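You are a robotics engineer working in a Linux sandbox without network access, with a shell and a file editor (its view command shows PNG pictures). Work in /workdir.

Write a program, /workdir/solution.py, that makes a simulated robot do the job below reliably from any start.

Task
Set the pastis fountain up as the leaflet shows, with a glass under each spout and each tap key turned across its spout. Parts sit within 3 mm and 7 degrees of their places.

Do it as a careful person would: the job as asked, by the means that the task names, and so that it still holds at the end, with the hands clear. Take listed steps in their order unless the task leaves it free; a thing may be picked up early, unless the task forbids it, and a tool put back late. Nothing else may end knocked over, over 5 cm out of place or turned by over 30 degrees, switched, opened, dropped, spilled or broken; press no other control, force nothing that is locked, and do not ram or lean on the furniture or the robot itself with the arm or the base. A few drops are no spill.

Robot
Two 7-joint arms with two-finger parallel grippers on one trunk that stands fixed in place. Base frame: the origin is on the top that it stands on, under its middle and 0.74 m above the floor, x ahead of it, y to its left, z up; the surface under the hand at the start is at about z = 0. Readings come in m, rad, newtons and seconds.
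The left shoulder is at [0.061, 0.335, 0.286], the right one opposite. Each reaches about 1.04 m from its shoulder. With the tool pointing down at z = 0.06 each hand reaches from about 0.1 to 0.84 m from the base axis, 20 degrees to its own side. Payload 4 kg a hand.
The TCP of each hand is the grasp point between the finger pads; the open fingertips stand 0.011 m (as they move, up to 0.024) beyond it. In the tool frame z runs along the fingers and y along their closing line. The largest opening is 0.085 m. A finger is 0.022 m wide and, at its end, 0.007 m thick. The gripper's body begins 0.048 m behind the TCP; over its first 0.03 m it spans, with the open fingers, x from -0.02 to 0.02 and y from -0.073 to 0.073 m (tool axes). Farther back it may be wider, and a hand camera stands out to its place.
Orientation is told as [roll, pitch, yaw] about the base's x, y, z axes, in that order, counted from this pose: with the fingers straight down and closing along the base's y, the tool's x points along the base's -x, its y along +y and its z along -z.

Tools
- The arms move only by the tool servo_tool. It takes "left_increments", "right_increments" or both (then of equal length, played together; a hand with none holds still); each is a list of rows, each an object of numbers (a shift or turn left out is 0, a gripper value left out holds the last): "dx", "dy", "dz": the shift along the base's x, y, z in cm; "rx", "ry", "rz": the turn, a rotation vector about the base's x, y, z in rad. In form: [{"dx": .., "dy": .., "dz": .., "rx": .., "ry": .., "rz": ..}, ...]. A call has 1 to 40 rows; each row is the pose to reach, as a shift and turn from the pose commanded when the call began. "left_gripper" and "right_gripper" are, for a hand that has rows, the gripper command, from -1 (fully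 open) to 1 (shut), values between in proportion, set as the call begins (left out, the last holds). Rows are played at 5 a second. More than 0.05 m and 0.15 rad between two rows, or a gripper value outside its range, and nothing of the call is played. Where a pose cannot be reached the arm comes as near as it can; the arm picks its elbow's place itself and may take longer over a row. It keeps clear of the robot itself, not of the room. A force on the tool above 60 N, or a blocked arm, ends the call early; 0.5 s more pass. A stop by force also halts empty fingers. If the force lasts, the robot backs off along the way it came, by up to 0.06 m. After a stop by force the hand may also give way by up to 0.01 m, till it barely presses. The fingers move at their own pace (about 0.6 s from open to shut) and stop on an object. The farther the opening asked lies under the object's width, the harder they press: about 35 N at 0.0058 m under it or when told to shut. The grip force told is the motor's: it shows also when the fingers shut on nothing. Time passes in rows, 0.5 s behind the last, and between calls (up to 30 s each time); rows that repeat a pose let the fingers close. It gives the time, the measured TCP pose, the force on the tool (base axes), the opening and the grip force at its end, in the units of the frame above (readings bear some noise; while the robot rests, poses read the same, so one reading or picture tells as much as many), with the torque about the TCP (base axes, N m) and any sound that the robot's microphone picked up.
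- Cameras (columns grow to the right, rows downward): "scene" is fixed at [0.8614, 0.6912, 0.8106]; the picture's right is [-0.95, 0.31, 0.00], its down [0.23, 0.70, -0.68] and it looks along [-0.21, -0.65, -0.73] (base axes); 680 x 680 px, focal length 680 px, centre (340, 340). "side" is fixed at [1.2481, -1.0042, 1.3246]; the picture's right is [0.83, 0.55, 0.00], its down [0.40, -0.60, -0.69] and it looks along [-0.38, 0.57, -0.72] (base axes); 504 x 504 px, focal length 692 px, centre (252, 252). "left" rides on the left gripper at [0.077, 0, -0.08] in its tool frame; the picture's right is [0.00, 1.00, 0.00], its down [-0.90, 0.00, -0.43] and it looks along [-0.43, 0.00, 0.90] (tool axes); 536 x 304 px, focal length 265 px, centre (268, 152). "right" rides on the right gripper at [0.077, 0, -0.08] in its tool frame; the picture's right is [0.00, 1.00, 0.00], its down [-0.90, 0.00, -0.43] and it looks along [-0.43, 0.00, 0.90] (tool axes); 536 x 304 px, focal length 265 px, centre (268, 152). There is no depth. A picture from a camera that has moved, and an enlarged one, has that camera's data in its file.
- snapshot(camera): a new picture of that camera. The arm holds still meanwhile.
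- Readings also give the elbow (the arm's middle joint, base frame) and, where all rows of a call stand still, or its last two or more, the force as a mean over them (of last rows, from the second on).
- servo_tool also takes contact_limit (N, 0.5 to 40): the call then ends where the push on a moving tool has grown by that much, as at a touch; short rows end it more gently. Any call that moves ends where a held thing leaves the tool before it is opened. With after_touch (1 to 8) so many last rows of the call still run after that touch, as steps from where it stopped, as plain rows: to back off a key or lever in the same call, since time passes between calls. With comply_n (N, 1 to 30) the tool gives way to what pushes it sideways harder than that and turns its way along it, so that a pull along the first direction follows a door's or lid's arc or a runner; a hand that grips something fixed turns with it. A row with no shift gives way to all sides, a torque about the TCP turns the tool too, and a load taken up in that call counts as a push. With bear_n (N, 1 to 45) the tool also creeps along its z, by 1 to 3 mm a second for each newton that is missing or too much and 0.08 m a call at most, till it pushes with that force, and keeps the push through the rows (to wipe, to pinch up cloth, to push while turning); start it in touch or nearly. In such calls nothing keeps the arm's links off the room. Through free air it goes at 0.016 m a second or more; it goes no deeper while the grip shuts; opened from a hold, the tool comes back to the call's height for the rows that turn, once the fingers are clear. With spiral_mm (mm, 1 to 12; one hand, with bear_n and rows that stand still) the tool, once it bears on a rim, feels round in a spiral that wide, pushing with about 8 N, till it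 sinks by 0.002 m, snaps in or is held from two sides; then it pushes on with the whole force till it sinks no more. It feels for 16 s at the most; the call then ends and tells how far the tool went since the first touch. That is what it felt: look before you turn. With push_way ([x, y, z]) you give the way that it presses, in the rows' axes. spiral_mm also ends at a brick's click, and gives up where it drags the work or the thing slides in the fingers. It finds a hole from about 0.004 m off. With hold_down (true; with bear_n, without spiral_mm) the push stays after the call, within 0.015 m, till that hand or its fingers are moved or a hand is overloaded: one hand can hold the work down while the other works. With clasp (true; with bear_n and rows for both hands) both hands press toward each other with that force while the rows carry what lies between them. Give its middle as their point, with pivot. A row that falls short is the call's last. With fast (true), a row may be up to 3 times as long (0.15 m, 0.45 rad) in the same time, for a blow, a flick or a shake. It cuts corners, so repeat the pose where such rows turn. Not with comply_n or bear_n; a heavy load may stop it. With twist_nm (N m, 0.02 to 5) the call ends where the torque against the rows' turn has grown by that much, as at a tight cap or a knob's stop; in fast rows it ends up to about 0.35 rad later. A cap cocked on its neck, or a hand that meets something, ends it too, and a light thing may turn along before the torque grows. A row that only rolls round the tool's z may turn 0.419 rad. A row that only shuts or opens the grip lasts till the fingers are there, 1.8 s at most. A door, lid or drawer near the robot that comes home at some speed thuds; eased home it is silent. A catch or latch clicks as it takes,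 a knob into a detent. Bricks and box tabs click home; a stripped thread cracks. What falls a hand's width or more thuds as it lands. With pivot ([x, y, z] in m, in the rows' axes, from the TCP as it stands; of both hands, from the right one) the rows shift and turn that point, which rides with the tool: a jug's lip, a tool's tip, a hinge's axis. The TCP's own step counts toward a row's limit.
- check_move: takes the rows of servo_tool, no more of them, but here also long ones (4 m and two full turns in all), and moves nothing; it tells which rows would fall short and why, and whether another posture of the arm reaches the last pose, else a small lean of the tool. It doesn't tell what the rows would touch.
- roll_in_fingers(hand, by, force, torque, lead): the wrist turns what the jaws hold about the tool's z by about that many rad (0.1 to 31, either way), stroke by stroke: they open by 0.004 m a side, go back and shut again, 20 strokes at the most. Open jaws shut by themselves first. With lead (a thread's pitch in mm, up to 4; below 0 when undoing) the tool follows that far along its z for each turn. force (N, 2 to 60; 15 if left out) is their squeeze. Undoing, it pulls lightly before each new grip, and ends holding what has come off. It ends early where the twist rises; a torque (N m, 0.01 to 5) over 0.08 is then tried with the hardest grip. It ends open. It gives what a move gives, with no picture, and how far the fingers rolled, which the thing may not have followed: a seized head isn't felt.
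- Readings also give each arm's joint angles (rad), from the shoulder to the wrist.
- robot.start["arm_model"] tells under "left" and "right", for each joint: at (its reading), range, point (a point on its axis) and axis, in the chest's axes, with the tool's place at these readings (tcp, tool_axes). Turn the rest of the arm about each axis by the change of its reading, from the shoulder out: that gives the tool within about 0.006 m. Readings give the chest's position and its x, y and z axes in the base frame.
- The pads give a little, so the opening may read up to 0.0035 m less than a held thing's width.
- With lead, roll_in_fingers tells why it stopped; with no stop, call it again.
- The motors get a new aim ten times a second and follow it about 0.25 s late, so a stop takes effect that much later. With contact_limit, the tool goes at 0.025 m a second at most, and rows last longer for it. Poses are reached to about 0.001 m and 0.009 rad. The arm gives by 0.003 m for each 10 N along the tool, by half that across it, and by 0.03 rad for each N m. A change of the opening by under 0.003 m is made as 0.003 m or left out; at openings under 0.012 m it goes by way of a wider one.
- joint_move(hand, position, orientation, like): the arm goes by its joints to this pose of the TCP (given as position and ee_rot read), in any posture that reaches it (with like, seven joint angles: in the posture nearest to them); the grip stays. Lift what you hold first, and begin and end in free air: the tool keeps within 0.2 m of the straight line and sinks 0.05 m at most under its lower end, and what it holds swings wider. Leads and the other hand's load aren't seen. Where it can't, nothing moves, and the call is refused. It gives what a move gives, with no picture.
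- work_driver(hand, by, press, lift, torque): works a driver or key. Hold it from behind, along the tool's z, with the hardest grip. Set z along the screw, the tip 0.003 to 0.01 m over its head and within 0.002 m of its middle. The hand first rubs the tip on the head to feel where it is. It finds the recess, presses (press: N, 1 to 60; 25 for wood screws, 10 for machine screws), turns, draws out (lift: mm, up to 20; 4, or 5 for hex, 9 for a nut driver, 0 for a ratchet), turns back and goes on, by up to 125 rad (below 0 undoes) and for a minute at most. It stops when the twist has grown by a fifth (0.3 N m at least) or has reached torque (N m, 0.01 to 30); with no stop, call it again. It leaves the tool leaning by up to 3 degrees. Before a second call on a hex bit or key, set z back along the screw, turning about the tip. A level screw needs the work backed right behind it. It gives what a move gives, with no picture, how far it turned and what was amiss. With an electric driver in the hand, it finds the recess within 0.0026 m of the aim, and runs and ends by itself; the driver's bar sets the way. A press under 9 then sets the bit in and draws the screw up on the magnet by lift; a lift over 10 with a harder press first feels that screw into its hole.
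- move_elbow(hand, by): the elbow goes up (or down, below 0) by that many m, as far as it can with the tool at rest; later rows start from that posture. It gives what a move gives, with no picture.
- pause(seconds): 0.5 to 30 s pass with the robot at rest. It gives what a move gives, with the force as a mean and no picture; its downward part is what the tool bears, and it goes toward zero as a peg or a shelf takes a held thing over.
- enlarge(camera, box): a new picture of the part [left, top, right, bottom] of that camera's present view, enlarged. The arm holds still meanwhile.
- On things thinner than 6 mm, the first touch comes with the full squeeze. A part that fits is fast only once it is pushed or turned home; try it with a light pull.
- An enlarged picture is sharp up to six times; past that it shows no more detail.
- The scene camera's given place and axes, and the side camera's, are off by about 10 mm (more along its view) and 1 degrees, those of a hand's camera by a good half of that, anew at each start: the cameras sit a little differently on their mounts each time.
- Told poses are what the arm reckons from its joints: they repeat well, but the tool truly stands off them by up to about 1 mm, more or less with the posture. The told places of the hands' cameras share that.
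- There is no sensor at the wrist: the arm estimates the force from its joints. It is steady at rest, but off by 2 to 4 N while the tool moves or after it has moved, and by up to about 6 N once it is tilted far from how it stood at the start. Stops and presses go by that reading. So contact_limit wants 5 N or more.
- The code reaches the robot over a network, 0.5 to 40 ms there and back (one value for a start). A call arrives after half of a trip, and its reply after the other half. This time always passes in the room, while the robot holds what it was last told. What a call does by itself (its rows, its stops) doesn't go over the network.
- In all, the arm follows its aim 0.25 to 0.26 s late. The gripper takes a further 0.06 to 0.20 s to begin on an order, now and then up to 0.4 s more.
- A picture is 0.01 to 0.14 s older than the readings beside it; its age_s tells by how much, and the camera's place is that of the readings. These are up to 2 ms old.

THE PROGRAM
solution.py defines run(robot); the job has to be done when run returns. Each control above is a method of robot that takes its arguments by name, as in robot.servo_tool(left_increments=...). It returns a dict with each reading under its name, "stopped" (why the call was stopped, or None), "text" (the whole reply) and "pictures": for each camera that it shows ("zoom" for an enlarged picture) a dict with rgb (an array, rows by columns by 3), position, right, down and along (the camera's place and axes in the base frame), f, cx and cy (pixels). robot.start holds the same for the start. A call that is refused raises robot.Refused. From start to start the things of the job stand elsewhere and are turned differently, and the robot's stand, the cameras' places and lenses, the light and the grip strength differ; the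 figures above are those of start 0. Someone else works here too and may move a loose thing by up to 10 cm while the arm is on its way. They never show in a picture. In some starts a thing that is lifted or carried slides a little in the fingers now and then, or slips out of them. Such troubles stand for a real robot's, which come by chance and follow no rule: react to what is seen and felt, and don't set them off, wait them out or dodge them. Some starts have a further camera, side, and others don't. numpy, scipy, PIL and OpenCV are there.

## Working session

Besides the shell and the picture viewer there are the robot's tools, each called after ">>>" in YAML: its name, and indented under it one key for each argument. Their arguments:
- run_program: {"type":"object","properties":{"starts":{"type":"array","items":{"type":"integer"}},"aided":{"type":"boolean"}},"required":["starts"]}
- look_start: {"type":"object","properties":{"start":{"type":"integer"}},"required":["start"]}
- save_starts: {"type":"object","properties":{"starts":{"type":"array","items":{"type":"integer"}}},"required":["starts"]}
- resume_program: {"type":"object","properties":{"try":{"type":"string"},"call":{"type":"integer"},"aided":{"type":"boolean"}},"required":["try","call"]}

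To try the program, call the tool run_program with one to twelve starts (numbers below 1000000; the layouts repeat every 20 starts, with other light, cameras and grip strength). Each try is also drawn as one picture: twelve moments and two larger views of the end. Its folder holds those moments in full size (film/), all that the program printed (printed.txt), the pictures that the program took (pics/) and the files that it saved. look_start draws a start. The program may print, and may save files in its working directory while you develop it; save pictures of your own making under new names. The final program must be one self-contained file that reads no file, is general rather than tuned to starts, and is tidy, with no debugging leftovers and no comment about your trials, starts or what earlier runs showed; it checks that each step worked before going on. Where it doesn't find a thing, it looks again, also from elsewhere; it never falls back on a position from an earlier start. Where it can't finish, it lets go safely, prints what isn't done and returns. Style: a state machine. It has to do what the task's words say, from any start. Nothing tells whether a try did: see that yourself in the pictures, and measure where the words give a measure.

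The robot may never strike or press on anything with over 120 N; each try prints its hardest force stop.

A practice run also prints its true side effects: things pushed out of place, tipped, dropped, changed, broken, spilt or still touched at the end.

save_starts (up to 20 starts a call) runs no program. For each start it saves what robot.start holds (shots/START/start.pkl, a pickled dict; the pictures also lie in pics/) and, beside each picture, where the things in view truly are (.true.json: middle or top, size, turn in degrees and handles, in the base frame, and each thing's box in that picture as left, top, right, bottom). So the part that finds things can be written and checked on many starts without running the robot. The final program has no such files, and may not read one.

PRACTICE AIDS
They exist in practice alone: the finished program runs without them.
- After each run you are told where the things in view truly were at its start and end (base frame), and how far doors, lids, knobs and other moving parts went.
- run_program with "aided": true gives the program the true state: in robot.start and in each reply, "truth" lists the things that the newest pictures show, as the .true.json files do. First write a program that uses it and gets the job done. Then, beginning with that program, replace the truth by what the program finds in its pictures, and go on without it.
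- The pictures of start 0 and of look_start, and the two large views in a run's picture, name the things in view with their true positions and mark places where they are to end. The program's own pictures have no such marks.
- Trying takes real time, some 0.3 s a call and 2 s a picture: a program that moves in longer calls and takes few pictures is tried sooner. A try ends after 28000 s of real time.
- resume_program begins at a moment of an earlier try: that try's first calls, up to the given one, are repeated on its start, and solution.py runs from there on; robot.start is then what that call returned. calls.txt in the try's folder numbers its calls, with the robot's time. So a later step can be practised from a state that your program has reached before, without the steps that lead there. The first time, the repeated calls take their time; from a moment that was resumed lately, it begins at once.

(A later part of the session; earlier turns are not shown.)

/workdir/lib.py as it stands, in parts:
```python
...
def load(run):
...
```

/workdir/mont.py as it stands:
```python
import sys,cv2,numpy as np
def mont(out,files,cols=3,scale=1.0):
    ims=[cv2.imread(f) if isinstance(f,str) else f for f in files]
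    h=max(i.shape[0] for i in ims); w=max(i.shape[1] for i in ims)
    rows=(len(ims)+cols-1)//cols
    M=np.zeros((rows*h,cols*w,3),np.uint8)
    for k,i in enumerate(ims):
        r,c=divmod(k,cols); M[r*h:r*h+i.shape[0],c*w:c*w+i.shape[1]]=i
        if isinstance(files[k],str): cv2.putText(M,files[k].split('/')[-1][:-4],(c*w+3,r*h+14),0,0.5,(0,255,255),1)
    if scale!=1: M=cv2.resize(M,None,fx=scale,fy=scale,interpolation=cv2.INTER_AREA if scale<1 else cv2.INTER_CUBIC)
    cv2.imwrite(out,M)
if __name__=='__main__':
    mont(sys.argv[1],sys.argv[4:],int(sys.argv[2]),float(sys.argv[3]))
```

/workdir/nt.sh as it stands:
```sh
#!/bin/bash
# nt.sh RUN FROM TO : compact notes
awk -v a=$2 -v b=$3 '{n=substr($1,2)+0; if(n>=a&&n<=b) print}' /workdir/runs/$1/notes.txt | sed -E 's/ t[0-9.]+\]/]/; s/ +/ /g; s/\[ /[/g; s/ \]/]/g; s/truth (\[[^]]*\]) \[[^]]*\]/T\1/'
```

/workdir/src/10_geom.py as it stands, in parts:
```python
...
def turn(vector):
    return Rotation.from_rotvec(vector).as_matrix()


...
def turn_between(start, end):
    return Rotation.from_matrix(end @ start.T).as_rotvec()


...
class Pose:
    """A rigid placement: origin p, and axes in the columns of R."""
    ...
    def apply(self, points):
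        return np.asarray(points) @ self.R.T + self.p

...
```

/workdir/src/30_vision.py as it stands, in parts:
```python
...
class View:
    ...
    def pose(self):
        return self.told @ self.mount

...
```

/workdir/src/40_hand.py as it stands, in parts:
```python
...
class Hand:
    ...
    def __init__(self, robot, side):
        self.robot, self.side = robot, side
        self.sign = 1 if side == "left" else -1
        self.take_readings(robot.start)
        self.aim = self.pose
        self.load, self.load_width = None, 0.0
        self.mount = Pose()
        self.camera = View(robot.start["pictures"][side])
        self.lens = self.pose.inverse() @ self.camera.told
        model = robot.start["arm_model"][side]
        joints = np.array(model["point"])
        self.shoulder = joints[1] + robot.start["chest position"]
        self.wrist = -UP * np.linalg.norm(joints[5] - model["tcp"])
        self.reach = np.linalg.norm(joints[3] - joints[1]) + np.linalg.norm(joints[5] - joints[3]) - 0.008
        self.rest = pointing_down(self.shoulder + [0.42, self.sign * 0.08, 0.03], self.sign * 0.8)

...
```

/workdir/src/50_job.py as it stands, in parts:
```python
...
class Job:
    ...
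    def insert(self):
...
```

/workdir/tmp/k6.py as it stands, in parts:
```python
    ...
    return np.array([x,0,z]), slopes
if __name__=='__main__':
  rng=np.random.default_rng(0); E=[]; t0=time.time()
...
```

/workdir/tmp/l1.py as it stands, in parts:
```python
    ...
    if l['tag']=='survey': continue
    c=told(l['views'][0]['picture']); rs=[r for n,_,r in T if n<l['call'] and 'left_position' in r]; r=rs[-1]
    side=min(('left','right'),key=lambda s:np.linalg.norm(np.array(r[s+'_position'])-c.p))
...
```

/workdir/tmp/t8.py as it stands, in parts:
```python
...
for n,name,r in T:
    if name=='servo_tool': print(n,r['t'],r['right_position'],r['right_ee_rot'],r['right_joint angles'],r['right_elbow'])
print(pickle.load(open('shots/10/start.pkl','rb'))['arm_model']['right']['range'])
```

```bash
cd /workdir; for r in 013_start30 013_start31; do echo == $r; grep -v "hardest\|stops so far\|at call" runs/$r/printed.txt | cut -c1-170 | head -24; done; ./nt.sh 013_start30 0 400 | grep -i "study\|offered\|recover\|key" | grep -v "^\[[0-4][0-9]\]" | cut -c1-200 | head -50
```

```text
== 013_start30
   |57| right hand out of reach, approached as far as the arm can: row 11 (row 11: joint 4 at its end (1 is at the shoulder); short by 0.018 m and 0.0 rad)
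carry: the right hand did not get there: out of reach
   |81| the right wrist leant on something, up to 39 N
   |81| stopped in row 19 (right hand): the arm was blocked (hand on something outside); the commanded pose is now the measured one
carry: the right hand did not get there: stopped in row 19 (right hand): the arm was blocked (hand on something outside); the commanded pose is now the measured one
   |82| the right wrist leant on something, up to 20 N
approach: the glass is not where it was
DROP tap key 197 [ 0.555  0.383 -0.   ] [ 0.62 -0.78  0.  ]
carry: the tap key has left the fingers
DROP tap key 222 [ 0.642 -0.186 -0.   ] [ 0.9  -0.44  0.  ]
carry: the tap key has left the fingers
approach: the tap key is not where it was
   |350| right hand out of reach, approached as far as the arm can: row 12 (row 12: joint 4 at its end (1 is at the shoulder); short by 0.005 m and 0.105 rad)
   |352| left hand out of reach, approached as far as the arm can: row 16 (row 16: joint 6 at its end (1 is at the shoulder); short by 0.002 m and 0.087 rad)
carry: the left hand did not get there: out of reach
   |354| left hand out of reach, approached as far as the arm can: row 2 (row 2: joint 6 at its end (1 is at the shoulder); short by 0.001 m and 0.07 rad)
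carry: the left hand did not get there: out of reach
   |356| left hand out of reach, approached as far as the arm can: row 2 (row 2: joint 6 at its end (1 is at the shoulder); short by 0.001 m and 0.07 rad)
carry: the left hand did not get there: out of reach
   |358| left hand out of reach, approached as far as the arm can: row 2 (row 2: joint 6 at its end (1 is at the shoulder); short by 0.001 m and 0.07 rad)
put_back: the left hand did not get there: out of reach
   |360| left hand out of reach, approached as far as the arm can: row 2 (row 2: joint 6 at its end (1 is at the shoulder); short by 0.001 m and 0.052 rad)
put_back: the left hand did not get there: out of reach
   |362| left hand out of reach, approached as far as the arm can: row 3 (row 3: joint 6 at its end (1 is at the shoulder); short by 0.001 m and 0.07 rad)
== 013_start31
   |56| right hand out of reach, approached as far as the arm can: row 13 (row 13: joint 4 at its end (1 is at the shoulder); short by 0.022 m and 0.0 rad)
carry: the right hand did not get there: out of reach
   |87| right hand out of reach, approached as far as the arm can: row 9 (row 9: joint 6 at its end (1 is at the shoulder); short by 0.005 m and 0.07 rad)
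carry: the right hand did not get there: out of reach
DROP tap key 191 [0.581 0.365 0.   ] [ 0.74 -0.67  0.  ]
carry: the tap key has left the fingers
DROP tap key 216 [ 0.616 -0.285  0.   ] [-0.8  0.6  0. ]
carry: the tap key has left the fingers
   |327| right hand out of reach, approached as far as the arm can: row 12 (row 12: joint 4 at its end (1 is at the shoulder); short by 0.004 m and 0.07 rad)
   |329| left hand out of reach, approached as far as the arm can: row 17 (row 17: joint 6 at its end (1 is at the shoulder); short by 0.002 m and 0.105 rad)
carry: the left hand did not get there: out of reach
   |331| left hand out of reach, approached as far as the arm can: row 2 (row 2: joint 6 at its end (1 is at the shoulder); short by 0.001 m and 0.052 rad)
carry: the left hand did not get there: out of reach
   |333| left hand out of reach, approached as far as the arm can: row 2 (row 2: joint 6 at its end (1 is at the shoulder); short by 0.001 m and 0.052 rad)
carry: the left hand did not get there: out of reach
   |335| left hand out of reach, approached as far as the arm can: row 3 (row 3: joint 6 at its end (1 is at the shoulder); short by 0.001 m and 0.07 rad)
put_back: the left hand did not get there: out of reach
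   |337| left hand out of reach, approached as far as the arm can: row 3 (row 3: joint 6 at its end (1 is at the shoulder); short by 0.002 m and 0.052 rad)
put_back: the left hand did not get there: out of reach
   |342| right hand out of reach, approached as far as the arm can: row 7 (row 7: joint 4 at its end (1 is at the shoulder); short by 0.011 m and 0.0 rad)
put_back: the right hand did not get there: out of reach
   |344| right hand out of reach, approached as far as the arm can: row 4 (row 4: joint 4 at its end (1 is at the shoulder); short by 0.006 m and 0.0 rad)
put_back: the right hand did not get there: out of reach
   |346| right hand out of reach, approached as far as the arm can: row 4 (row 4: joint 4 at its end (1 is at the shoulder); short by 0.007 m and 0.0 rad)
[57] recover at [0.3928 -0.2106 0.2142] 0.0119 21.8
[81] recover at [0.4116 -0.1689 0.0972] 0.0511 6.3
[95] recover at [0.5391 0.4281 0.1422] 0.0703 0.1
[105] study glass 1.12 [0.6249 0.4344 0.0121] -0.0 t0.0 moved [-0.12 0.04 -0.9] [0. 0.2 0.] T[0.626, 0.435, 0.049] 107.0 0 err [-1.1 -0.6 0.1]
[187] examine tap key 1.13 [0.6329 0.3795 0.014] 93.7 t0.0 T[0.635, 0.38, 0.033] 94.0 0 err [-2.1 -0.5 -0.5]
[189] examine tap key 1.1 [0.6328 0.3795 0.014] 93.7 t0.0 T[0.635, 0.38, 0.033] 94.0 0 err [-2.2 -0.5 -0.5]
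[193] load tap key 0.66 [0.6313 0.3791 0.0139] 93.7 t0.2 moved [-1.82 -0.12 -0.] [0.1 -0.2 0.] T[0.634, 0.38, 0.033] 94.0 0 err [-2.7 -0.9 -0.7]
[198] recover at [0.5575 0.3782 0.1078] 0.036 0.0
[209] study tap key 0.9 [0.5508 0.3737 0.0261] -143.5 t109.6 moved [-0.19 -0.61 1.96] [4.4 0.4 0.3] T[0.564, 0.362, 0.019] -136.0 104 err [-0.9 -0.6 0.9]
[212] examine tap key 1.15 [0.5545 -0.3167 0.014] 90.1 t0.0 T[0.555, -0.317, 0.033] 90.0 0 err [-0.5 0.3 -0.5]
[214] examine tap key 1.1 [0.5546 -0.3168 0.014] 90.1 t0.0 T[0.555, -0.317, 0.033] 90.0 0 err [-0.4 0.2 -0.5]
[218] load tap key 0.52 [0.5546 -0.3162 0.014] 89.8 t0.2 moved [0.08 0.68 -0.] [-0.1 0.1 -0.1] T[0.555, -0.317, 0.033] 90.0 0 err [-0.4 0.7 -0.5]
[223] recover at [0.6515 -0.1917 0.088] 0.036 0.0
[234] study tap key 0.93 [0.6447 -0.1973 0.0252] -117.0 t107.4 moved [0.24 0.32 1.19] [-0.7 1.2 0.1] T[0.66, -0.206, 0.019] 60.0 104 err [-0.1 -0.1 0.7]
[236] examine tap key 1.2 [0.6145 -0.3168 0.014] 90.0 t0.0 T[0.615, -0.317, 0.033] 90.0 0 err [-0.5 0.2 -0.5]
[238] examine tap key 1.12 [0.6144 -0.3167 0.014] 89.9 t0.0 T[0.615, -0.317, 0.033] 90.0 0 err [-0.6 0.3 -0.5]
[242] load tap key 0.58 [0.6148 -0.3166 0.0141] 89.7 t0.3 moved [0.32 0.27 -0.01] [-0.2 -0.1 0.] T[0.615, -0.317, 0.033] 90.0 0 err [-0.3 0.5 -0.5]
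[247] load tap key 0.91 [0.6198 -0.0053 0.1468] 46.4 t0.3 moved [-0.18 0.07 -0.01] [-0.1 0.1 -0.] T[0.62, -0.006, 0.165] 47.0 0 err [-0.2 0.7 0.2]
[249] load tap key 1.04 [0.6196 -0.0052 0.1337] 46.5 t0.1 moved [-0.04 -0.06 -0.01] [-0. 0.1 -0.] T[0.62, -0.006, 0.152] 47.0 1 err [-0.4 0.8 0.2]
[253] check tap key 1.22 [0.6195 -0.0054 0.116] 47.6 t0.7 moved [0.58 -0.38 0.02] [-0.6 0.3 1.2] T[0.62, -0.005, 0.135] 48.0 0 err [-0.4 -0.2 -0.6]
[256] examine tap key 1.13 [0.6585 0.4414 0.014] 93.8 t0.0 T[0.66, 0.441, 0.033] 94.0 0 err [-1.5 0.4 -0.5]
[258] examine tap key 1.12 [0.6586 0.4412 0.014] 93.9 t0.0 T[0.66, 0.441, 0.033] 94.0 0 err [-1.4 0.2 -0.5]
[262] load tap key 0.62 [0.6574 0.4409 0.0141] 93.9 t0.1 moved [-1.45 -0.02 0.01] [0.1 0. -0.2] T[0.659, 0.441, 0.033] 94.0 1 err [-1.6 -0.1 -0.5]
[268] load tap key 0.91 [0.6162 0.0793 0.1466] 136.6 t0.3 moved [0.04 0.17 -0.11] [0.1 -0. 0.1] T[0.618, 0.079, 0.166] 137.0 1 err [-1.8 0.3 -0.9]
[270] load tap key 1.07 [0.6162 0.0793 0.134] 136.7 t0.5 moved [-0.04 0.11 0.01] [0.3 0.1 0.1] T[0.618, 0.079, 0.153] 137.0 1 err [-1.9 0.1 -0.5]
[274] check tap key 1.2 [0.6157 0.0796 0.1159] 136.5 t0.9 moved [0.18 0.52 0.] [-0.4 0.8 0.1] T[0.618, 0.08, 0.135] 136.0 0 err [-2. -0.3 -0.6]
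[277] examine tap key 1.06 [0.6446 -0.1975 0.0252] -116.4 t107.4 T[0.66, -0.206, 0.019] 60.0 104 err [-0.1 -0.3 0.7]
[279] examine tap key 1.02 [0.6447 -0.1976 0.0252] -116.4 t107.4 T[0.66, -0.206, 0.019] 60.0 104 err [0. -0.4 0.7]
[291] offered tap key 0 [0.5262 -0.205 0.0887] 178.7 t53.7 moved [-0.05 8.61 -8.93] [56.4 94.3 -0.1] T[0.527, -0.19, 0.099] -177.0 51 err [-0.8 -0.1 0.6]
[298] load tap key 1.23 [0.5254 -0.1278 0.0999] 178.6 t0.2 moved [-1. 0.15 0.02] [0.1 -0.3 0.] T[0.527, -0.128, 0.119] 179.0 0 err [-1.7 0.2 -0.6]
[305] load tap key 0.98 [0.5331 -0.0072 0.1473] 136.3 t0.4 moved [-0.15 0.06 0.] [0.3 0. -0.1] T[0.534, -0.007, 0.166] 136.0 0 err [-0.8 -0.4 -0.3]
[307] load tap key 1.1 [0.533 -0.0071 0.1342] 136.2 t0.5 moved [-0.01 0.04 -0.01] [0.1 0.1 -0.] T[0.535, -0.007, 0.153] 136.0 0 err [-2. -0.3 -0.4]
[311] check tap key 1.22 [0.5324 -0.0072 0.1159] -43.2 t1.3 moved [-0.69 0.32 0.01] [-0.6 1.1 0.5] T[0.534, -0.007, 0.135] 136.0 0 err [-1.2 0. -0.6]
[314] examine tap key 0.85 [0.5515 0.374 0.0261] -144.2 t109.6 T[0.564, 0.362, 0.019] -136.0 104 err [-0.3 -0.4 0.9]
[316] examine tap key 0.67 [0.551 0.373 0.0261] -142.6 t109.6 T[0.564, 0.362, 0.019] -136.0 104 err [-0.5 -1. 0.9]
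[316] recover at [0.5526 0.3726 0.0654] 0.0259 0.1
[328] study tap key 0.97 [0.5503 0.3739 0.0265] -139.9 t108.7 moved [-0.33 -0.29 1.62] [3.2 -0.1 -0.2] T[0.564, 0.362, 0.019] -136.0 104 err [-1.4 -0.5 1.6]
[332] examine tap key 0.99 [0.5514 0.3747 0.0265] -140.3 t108.7 T[0.564, 0.362, 0.019] -136.0 104 err [-0.4 0.2 1.6]
[334] examine tap key 0.81 [0.5512 0.3746 0.0265] -140.2 t108.7 T[0.564, 0.362, 0.019] -136.0 104 err [-0.6 0.1 1.6]
[344] offered tap key 0 [0.5263 0.2782 0.1994] 2.1 t54.2 moved [-0.05 -8.98 -8.76] [-55.1 -96.2 0.4] T[0.526, 0.261, 0.21] -180.0 49 err [0.3 2.3 0.2]
[351] load tap key 1.0 [0.5244 0.2076 0.2067] 2.1 t5.7 moved [-0.36 0.03 -0.] [0. -0. -0.] T[0.525, 0.206, 0.226] -178.0 6 err [-0.8 -0.3 -0.9]
[352] recover at [0.5229 0.2028 0.2523] 0.0059 10.2
[354] recover at [0.5032 0.1774 0.2911] 0.0059 9.8
[356] recover at [0.4913 0.1612 0.3314] 0.0059 10.2
[358] recover at [0.477 0.1421 0.3716] 0.0059 9.9
[360] recover at [0.4589 0.1199 0.4108] 0.0059 9.8
[362] recover at [0.4397 0.0959 0.4511] 0.0059 10.3
[364] recover at [0.4152 0.067 0.4893] 0.0059 9.8
[365] recover at [0.4097 0.06 0.4976] 0.0059 9.7
[366] recover at [0.4013 0.0503 0.5083] 0.0059 10.1
```

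View /workdir/runs/013_start30/film.png

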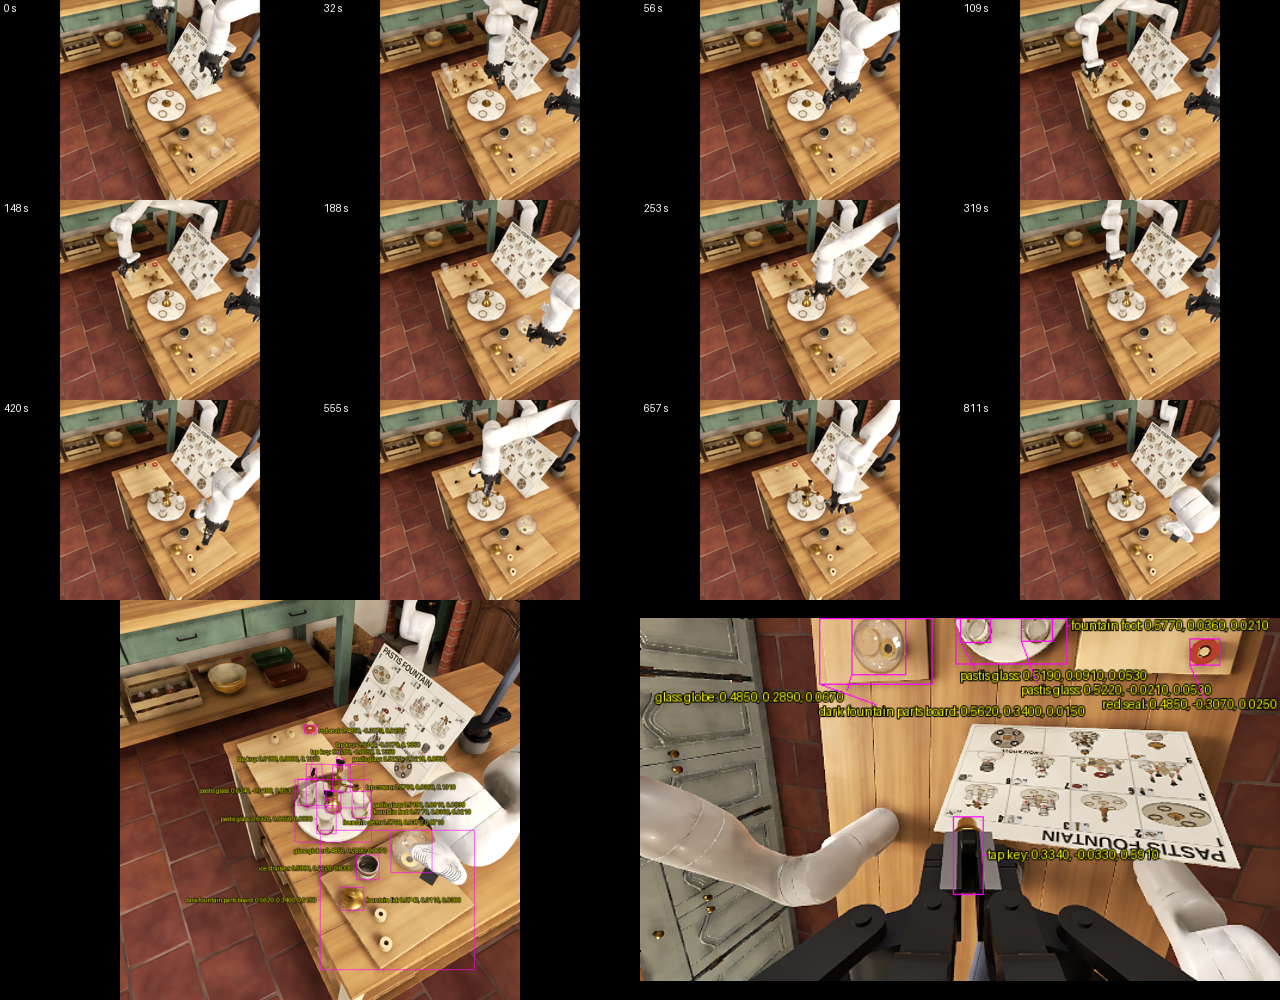

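```bash
cd /workdir; cat > tmp/ik.py <<'EOF'
import sys; sys.path.insert(0,'/workdir')
from lib import *
class Arm:
    def __init__(s,start,side):
        m=start['arm_model'][side]; s.m={k:np.array(v,float) for k,v in m.items()}; s.chest=np.array(start['chest position'])
    def fk(s,q):
        m=s.m; T=Pose(); pts=[]
        for a,p,d in zip(m['axis'],m['point'],q-m['at']):
            pts.append(T.apply(p)+s.chest); R=turn(a*d); T=T@Pose(p-R@p,R)
        return Pose(T.apply(m['tcp'])+s.chest,T.R@m['tool_axes'].T),pts
    def ik(s,pose,q0,w=0.02):
        def f(q):
            t,_=s.fk(q); return np.r_[(t.p-pose.p)*100,turn_between(pose.R,t.R)*30,(q-q0)*w*10]
        q=least_squares(f,q0).x; return q,np.abs(f(q)[:6]).max()
if __name__=='__main__':
    for st in range(20):
        f=glob.glob(f'/workdir/shots/{st}/start.pkl')
        if not f: continue
        S=pickle.load(open(f[0],'rb')); m=S['arm_model']['left']; j=np.array(m['point'])
        print(st,(j[1]+S['chest position']).round(3),[round(np.linalg.norm(a-b),3) for a,b in ((j[1],j[3]),(j[3],j[5]),(j[5],m['tcp']))],np.round(S['left_joint angles'],1),np.round(S['right_joint angles'],1))
    print(m['range']); A=Arm(S,'left'); t,_=A.fk(np.array(S['left_joint angles'])); print(t.p,t.R.round(2),S['left_position'])
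    for r in ('013_start30','013_start31'):
        for n,_,x in pickle.load(open(f'/workdir/runs/{r}/trace.pkl','rb')):
            if 'left_position' in x and (r[-1]=='0' and (286<=n<=302 or 338<=n<=353)): print(n,*[f"{s[0]} {np.round(x[s+'_position'],2)} {np.round(x[s+'_ee_rot'],1)} {np.round(x[s+'_joint angles'],1)}".replace('  ',' ') for s in ('left','right')])
EOF
python3 tmp/ik.py
```

```text
0 [0.061 0.335 0.286] [np.float64(0.421), np.float64(0.314), np.float64(0.31)] [ 0.1  0.4 -0.5  1.5  0.2  1.3  2.5] [-0.8  0.7 -1.5  1.6  0.7  1.5  2.4]
1 [0.061 0.335 0.286] [np.float64(0.421), np.float64(0.314), np.float64(0.31)] [ 0.3  0.4 -0.5  1.3  0.2  1.5  2.4] [-0.6  0.5 -1.   1.7  0.4  1.2  2.6]
2 [0.06  0.336 0.286] [np.float64(0.421), np.float64(0.314), np.float64(0.31)] [-0.   0.4 -0.7  1.5  0.2  1.3  2.4] [-0.9  0.7 -1.6  1.7  0.7  1.5  2.3]
3 [0.061 0.335 0.286] [np.float64(0.421), np.float64(0.314), np.float64(0.31)] [ 0.2  0.4 -0.5  1.4  0.2  1.4  2.4] [-0.8  0.7 -1.6  1.7  0.7  1.5  2.3]
4 [0.061 0.335 0.286] [np.float64(0.421), np.float64(0.314), np.float64(0.31)] [ 0.2  0.4 -0.5  1.5  0.2  1.3  2.4] [-0.8  0.8 -1.6  1.7  0.8  1.4  2.3]
5 [0.061 0.335 0.286] [np.float64(0.421), np.float64(0.314), np.float64(0.31)] [ 0.1  0.4 -0.6  1.5  0.2  1.3  2.4] [-0.4  0.6 -1.   1.6  0.5  1.3  2.5]
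6 [0.06  0.335 0.286] [np.float64(0.421), np.float64(0.314), np.float64(0.31)] [ 0.   0.4 -0.7  1.5  0.2  1.3  2.4] [-0.5  0.6 -1.1  1.5  0.5  1.4  2.4]
7 [0.06  0.335 0.286] [np.float64(0.421), np.float64(0.314), np.float64(0.31)] [ 0.   0.3 -0.7  1.4  0.2  1.5  2.5] [-0.9  0.7 -1.6  1.6  0.7  1.5  2.4]
8 [0.061 0.335 0.286] [np.float64(0.421), np.float64(0.314), np.float64(0.31)] [ 0.2  0.5 -0.5  1.5  0.2  1.2  2.4] [-0.4  0.6 -0.9  1.4  0.5  1.4  2.6]
9 [0.061 0.335 0.286] [np.float64(0.421), np.float64(0.315), np.float64(0.31)] [ 0.1  0.4 -0.6  1.5  0.2  1.3  2.4] [-0.5  0.5 -1.2  1.4  0.5  1.5  2.5]
10 [0.061 0.335 0.286] [np.float64(0.421), np.float64(0.314), np.float64(0.31)] [ 0.2  0.4 -0.5  1.4  0.2  1.4  2.5] [ 0.5  0.5  1.   1.5 -0.5  1.3 -2.6]
11 [0.06  0.335 0.286] [np.float64(0.421), np.float64(0.314), np.float64(0.31)] [-0.   0.4 -0.7  1.4  0.2  1.4  2.5] [-0.8  0.7 -1.5  1.6  0.7  1.5  2.4]
12 [0.06  0.335 0.286] [np.float64(0.421), np.float64(0.314), np.float64(0.31)] [-0.1  0.3 -0.7  1.4  0.2  1.5  2.5] [-0.4  0.6 -1.   1.6  0.5  1.3  2.5]
13 [0.06  0.335 0.286] [np.float64(0.421), np.float64(0.314), np.float64(0.31)] [ 0.   0.4 -0.6  1.6  0.2  1.2  2.4] [-0.7  0.6 -1.4  1.5  0.6  1.5  2.4]
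14 [0.063 0.335 0.286] [np.float64(0.421), np.float64(0.315), np.float64(0.31)] [ 0.5  0.2 -0.3  1.5  0.1  1.4  2.4] [-0.8  0.6 -1.5  1.6  0.6  1.5  2.4]
15 [0.06  0.335 0.286] [np.float64(0.421), np.float64(0.314), np.float64(0.31)] [ 0.1  0.4 -0.6  1.6  0.2  1.3  2.4] [-0.5  0.5 -0.9  1.7  0.4  1.2  2.6]
16 [0.06  0.335 0.286] [np.float64(0.421), np.float64(0.314), np.float64(0.31)] [ 0.1  0.4 -0.6  1.6  0.2  1.2  2.4] [-0.8  0.7 -1.6  1.7  0.7  1.5  2.4]
17 [0.06  0.335 0.286] [np.float64(0.421), np.float64(0.315), np.float64(0.31)] [-0.1  0.3 -0.7  1.5  0.2  1.4  2.5] [ 0.8  0.4  1.2  1.7 -0.4  1.3 -2.7]
18 [0.061 0.335 0.286] [np.float64(0.421), np.float64(0.314), np.float64(0.31)] [ 0.1  0.4 -0.6  1.5  0.2  1.3  2.4] [-0.6  0.6 -1.3  1.4  0.5  1.6  2.5]
19 [0.059 0.335 0.286] [np.float64(0.421), np.float64(0.314), np.float64(0.31)] [-0.2  0.3 -0.9  1.4  0.3  1.5  2.5] [-0.7  0.6 -1.2  1.5  0.5  1.4  2.6]
[[-3.05433, 3.05433], [-2.19911, 2.19911], [-3.05433, 3.05433], [0.03491, 2.53073], [-3.05433, 3.05433], [-2.04204, 2.04204], [-3.05433, 3.05433]]
[0.4311 0.1585 0.3469] [[-1.  0.  0.]
 [ 0.  1.  0.]
 [-0.  0. -1.]] [0.4313, 0.1588, 0.3467]
286 l [0.48 0.42 0.32] [ 0. -0.  0.8] [-0.6 0.4 -0.6 1.5 0.2 1.4 2.3] r [ 0.53 -0.21 0.1 ] [0. 0. 1.6] [-0.1 0.7 -0.6 1.7 0.5 0.9 -2.2]
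287 l [0.48 0.42 0.32] [ 0. -0.  0.8] [-0.6 0.4 -0.6 1.5 0.2 1.4 2.3] r [ 0.53 -0.21 0.1 ] [ 0. -0.9 1.6] [-0.9 1.3 -1.1 1.7 0.2 0.8 -1.5]
288 l [0.51 0.08 0.24] [0.6 0. 2.3] [ 0.  0.8 -0.4 1.1 -0.3 1.6 0.5] r [ 0.53 -0.21 0.1 ] [ 0. -0.9 1.6] [-0.9 1.3 -1.1 1.7 0.2 0.8 -1.5]
289 l [ 0.52 -0.1  0.16] [0.9 0. 3.1] [ 0.  0.9 -0.6 1.6 -0.9 0.6 0.5] r [ 0.53 -0.21 0.1 ] [ 0. -0.9 1.6] [-0.9 1.3 -1.1 1.7 0.2 0.8 -1.5]
290 l [ 0.52 -0.14 0.14] [0.9 0. 3.1] [ 0.1 0.9 -0.6 1.6 -1.  0.5 0.5] r [ 0.53 -0.21 0.1 ] [ 0. -0.9 1.6] [-0.9 1.3 -1.1 1.7 0.2 0.8 -1.5]
292 l [ 0.52 -0.17 0.12] [0.9 0. 3.1] [ 0.2 1. -0.6 1.6 -1.  0.4 0.5] r [ 0.53 -0.21 0.1 ] [ 0. -0.9 1.6] [-0.9 1.3 -1.1 1.7 0.2 0.8 -1.5]
293 l [ 0.52 -0.17 0.12] [0.9 0. 3.1] [ 0.2 1. -0.6 1.6 -1.  0.4 0.5] r [ 0.53 -0.21 0.1 ] [ 0. -0.9 1.6] [-0.9 1.3 -1.1 1.7 0.2 0.8 -1.5]
294 l [ 0.52 -0.17 0.12] [0.9 0. 3.1] [ 0.2 1. -0.6 1.6 -1.  0.4 0.5] r [ 0.53 -0.21 0.1 ] [ 0. -0.9 1.6] [-0.9 1.3 -1.1 1.7 0.2 0.8 -1.5]
295 l [ 0.52 -0.17 0.12] [0.9 0. 3.1] [ 0.2 1. -0.6 1.6 -1.  0.4 0.5] r [ 0.53 -0.21 0.1 ] [ 0. -0.9 1.6] [-0.9 1.3 -1.1 1.7 0.2 0.8 -1.5]
296 l [ 0.52 -0.17 0.12] [0.9 0. 3.1] [ 0.2 1. -0.6 1.6 -1.  0.4 0.5] r [ 0.53 -0.29 0.16] [ 0. -0.9 1.6] [-1.  1.2 -1.2 1.6 0.1 1. -1.5]
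297 l [ 0.52 -0.13 0.15] [ 0. -0.  3.1] [ 0.9 1.  0.3 0.8 -0.2 1.4 -0.6] r [ 0.53 -0.29 0.16] [ 0. -0.9 1.6] [-1.  1.2 -1.2 1.6 0.1 1. -1.5]
299 l [ 0.52 -0.13 0.15] [ 0. -0.  3.1] [ 0.9 1.  0.3 0.8 -0.2 1.4 -0.6] r [ 0.51 -0.34 0.22] [ 0. -0.6 3.1] [-0.4 1. -1.  1.  0.6 2. -0.5]
300 l [ 0.52 -0.13 0.15] [ 0. -0.  3.1] [ 0.9 1.  0.3 0.8 -0.2 1.4 -0.6] r [ 0.48 -0.4  0.3 ] [-0. -0.1 -1.3] [-0.9 0.8 -1.6 1.6 0.9 1.6 1.2]
301 l [ 0.52 -0.13 0.15] [ 0. -0.  3.1] [ 0.9 1.  0.3 0.8 -0.2 1.4 -0.6] r [ 0.48 -0.41 0.32] [ 0.  0. -0.8] [-1.  0.9 -1.7 1.5 0.9 1.8 1.7]
302 l [0.52 0.  0.2 ] [0. 0. 2.4] [ 0.7 0.7 0.1 1.2 -0.1 1.2 0.2] r [ 0.48 -0.41 0.32] [ 0.  0. -0.8] [-1.  0.9 -1.7 1.5 0.9 1.8 1.7]
338 l [0.55 0.37 0.06] [ 0.  0. -0.8] [ 0.4 0.8 0.7 1.7 -0.7 0.9 -1.7] r [ 0.48 -0.41 0.32] [ 0.  0. -0.8] [-1.  0.9 -1.7 1.5 0.9 1.8 1.7]
339 l [0.53 0.29 0.21] [-0.  0. -1.6] [ 0.5 0.5 0.7 1.6 -0.4 1.2 -1.3] r [ 0.48 -0.41 0.32] [ 0.  0. -0.8] [-1.  0.9 -1.7 1.5 0.9 1.8 1.7]
340 l [0.53 0.29 0.21] [-0. -1. -1.6] [-0.2 0.7 0.4 1.6 -1.  1.6 -0.6] r [ 0.48 -0.41 0.32] [ 0.  0. -0.8] [-1.  0.9 -1.7 1.5 0.9 1.8 1.7]
341 l [0.53 0.29 0.21] [-0. -1. -1.6] [-0.2 0.7 0.4 1.6 -1.  1.6 -0.6] r [ 0.51 -0.03 0.29] [-0.6 0. -2.3] [-0.1 1. -1.2 0.9 0.3 1.7 0. ]
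342 l [0.53 0.29 0.21] [-0. -1. -1.6] [-0.2 0.7 0.4 1.6 -1.  1.6 -0.6] r [0.52 0.18 0.27] [-0.9 0. -3.1] [-0.  0.9 -1.1 1.4 0.  0.5 -0.5]
343 l [0.53 0.29 0.21] [-0. -1. -1.6] [-0.2 0.7 0.4 1.6 -1.  1.6 -0.6] r [0.52 0.21 0.25] [-0.9 0. -3.1] [ 0.1 1. -1.  1.4 0.  0.5 -0.6]
345 l [0.53 0.29 0.21] [-0. -1. -1.6] [-0.2 0.7 0.4 1.6 -1.  1.6 -0.6] r [0.52 0.24 0.23] [-0.9 0. -3.1] [ 0.1 1. -1.  1.3 0.1 0.4 -0.6]
346 l [0.53 0.29 0.21] [-0. -1. -1.6] [-0.2 0.7 0.4 1.6 -1.  1.6 -0.6] r [0.52 0.24 0.23] [-0.9 0. -3.1] [ 0.1 1. -1.  1.3 0.1 0.4 -0.6]
347 l [0.53 0.29 0.21] [-0. -1. -1.6] [-0.2 0.7 0.4 1.6 -1.  1.6 -0.6] r [0.52 0.24 0.23] [-0.9 0. -3.1] [ 0.1 1. -1.  1.3 0.1 0.4 -0.6]
348 l [0.53 0.29 0.21] [-0. -1. -1.6] [-0.2 0.7 0.4 1.6 -1.  1.6 -0.6] r [0.52 0.24 0.23] [-0.9 0. -3.1] [ 0.1 1. -1.  1.3 0.1 0.4 -0.6]
349 l [0.53 0.37 0.27] [-0. -1. -1.6] [-0.3 0.7 0.4 1.4 -0.9 1.8 -0.7] r [0.52 0.24 0.23] [-0.9 0. -3.1] [ 0.1 1. -1.  1.3 0.1 0.4 -0.6]
350 l [0.53 0.37 0.27] [-0. -1. -1.6] [-0.3 0.7 0.4 1.4 -0.9 1.8 -0.7] r [0.52 0.2 0.25] [-0.1 0. -3.1] [ 0.8 1.2 -0.4 0.  0.4 1.8 -0.8]
352 l [0.52 0.38 0.28] [ 0. -0.7 -2.4] [-0.5 1. -0.6 0.8 -0.  2.1 -0.8] r [0.52 0.2 0.25] [-0.1 0. -3.1] [ 0.8 1.2 -0.4 0.  0.4 1.9 -0.8]
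353 l [0.52 0.38 0.28] [ 0. -0.7 -2.4] [-0.5 1. -0.6 0.8 -0.  2.1 -0.8] r [0.5 0.18 0.29] [-0.1 0. -3.1] [ 0.7 1. -0.4 0.4 0.3 1.7 -0.9]
```

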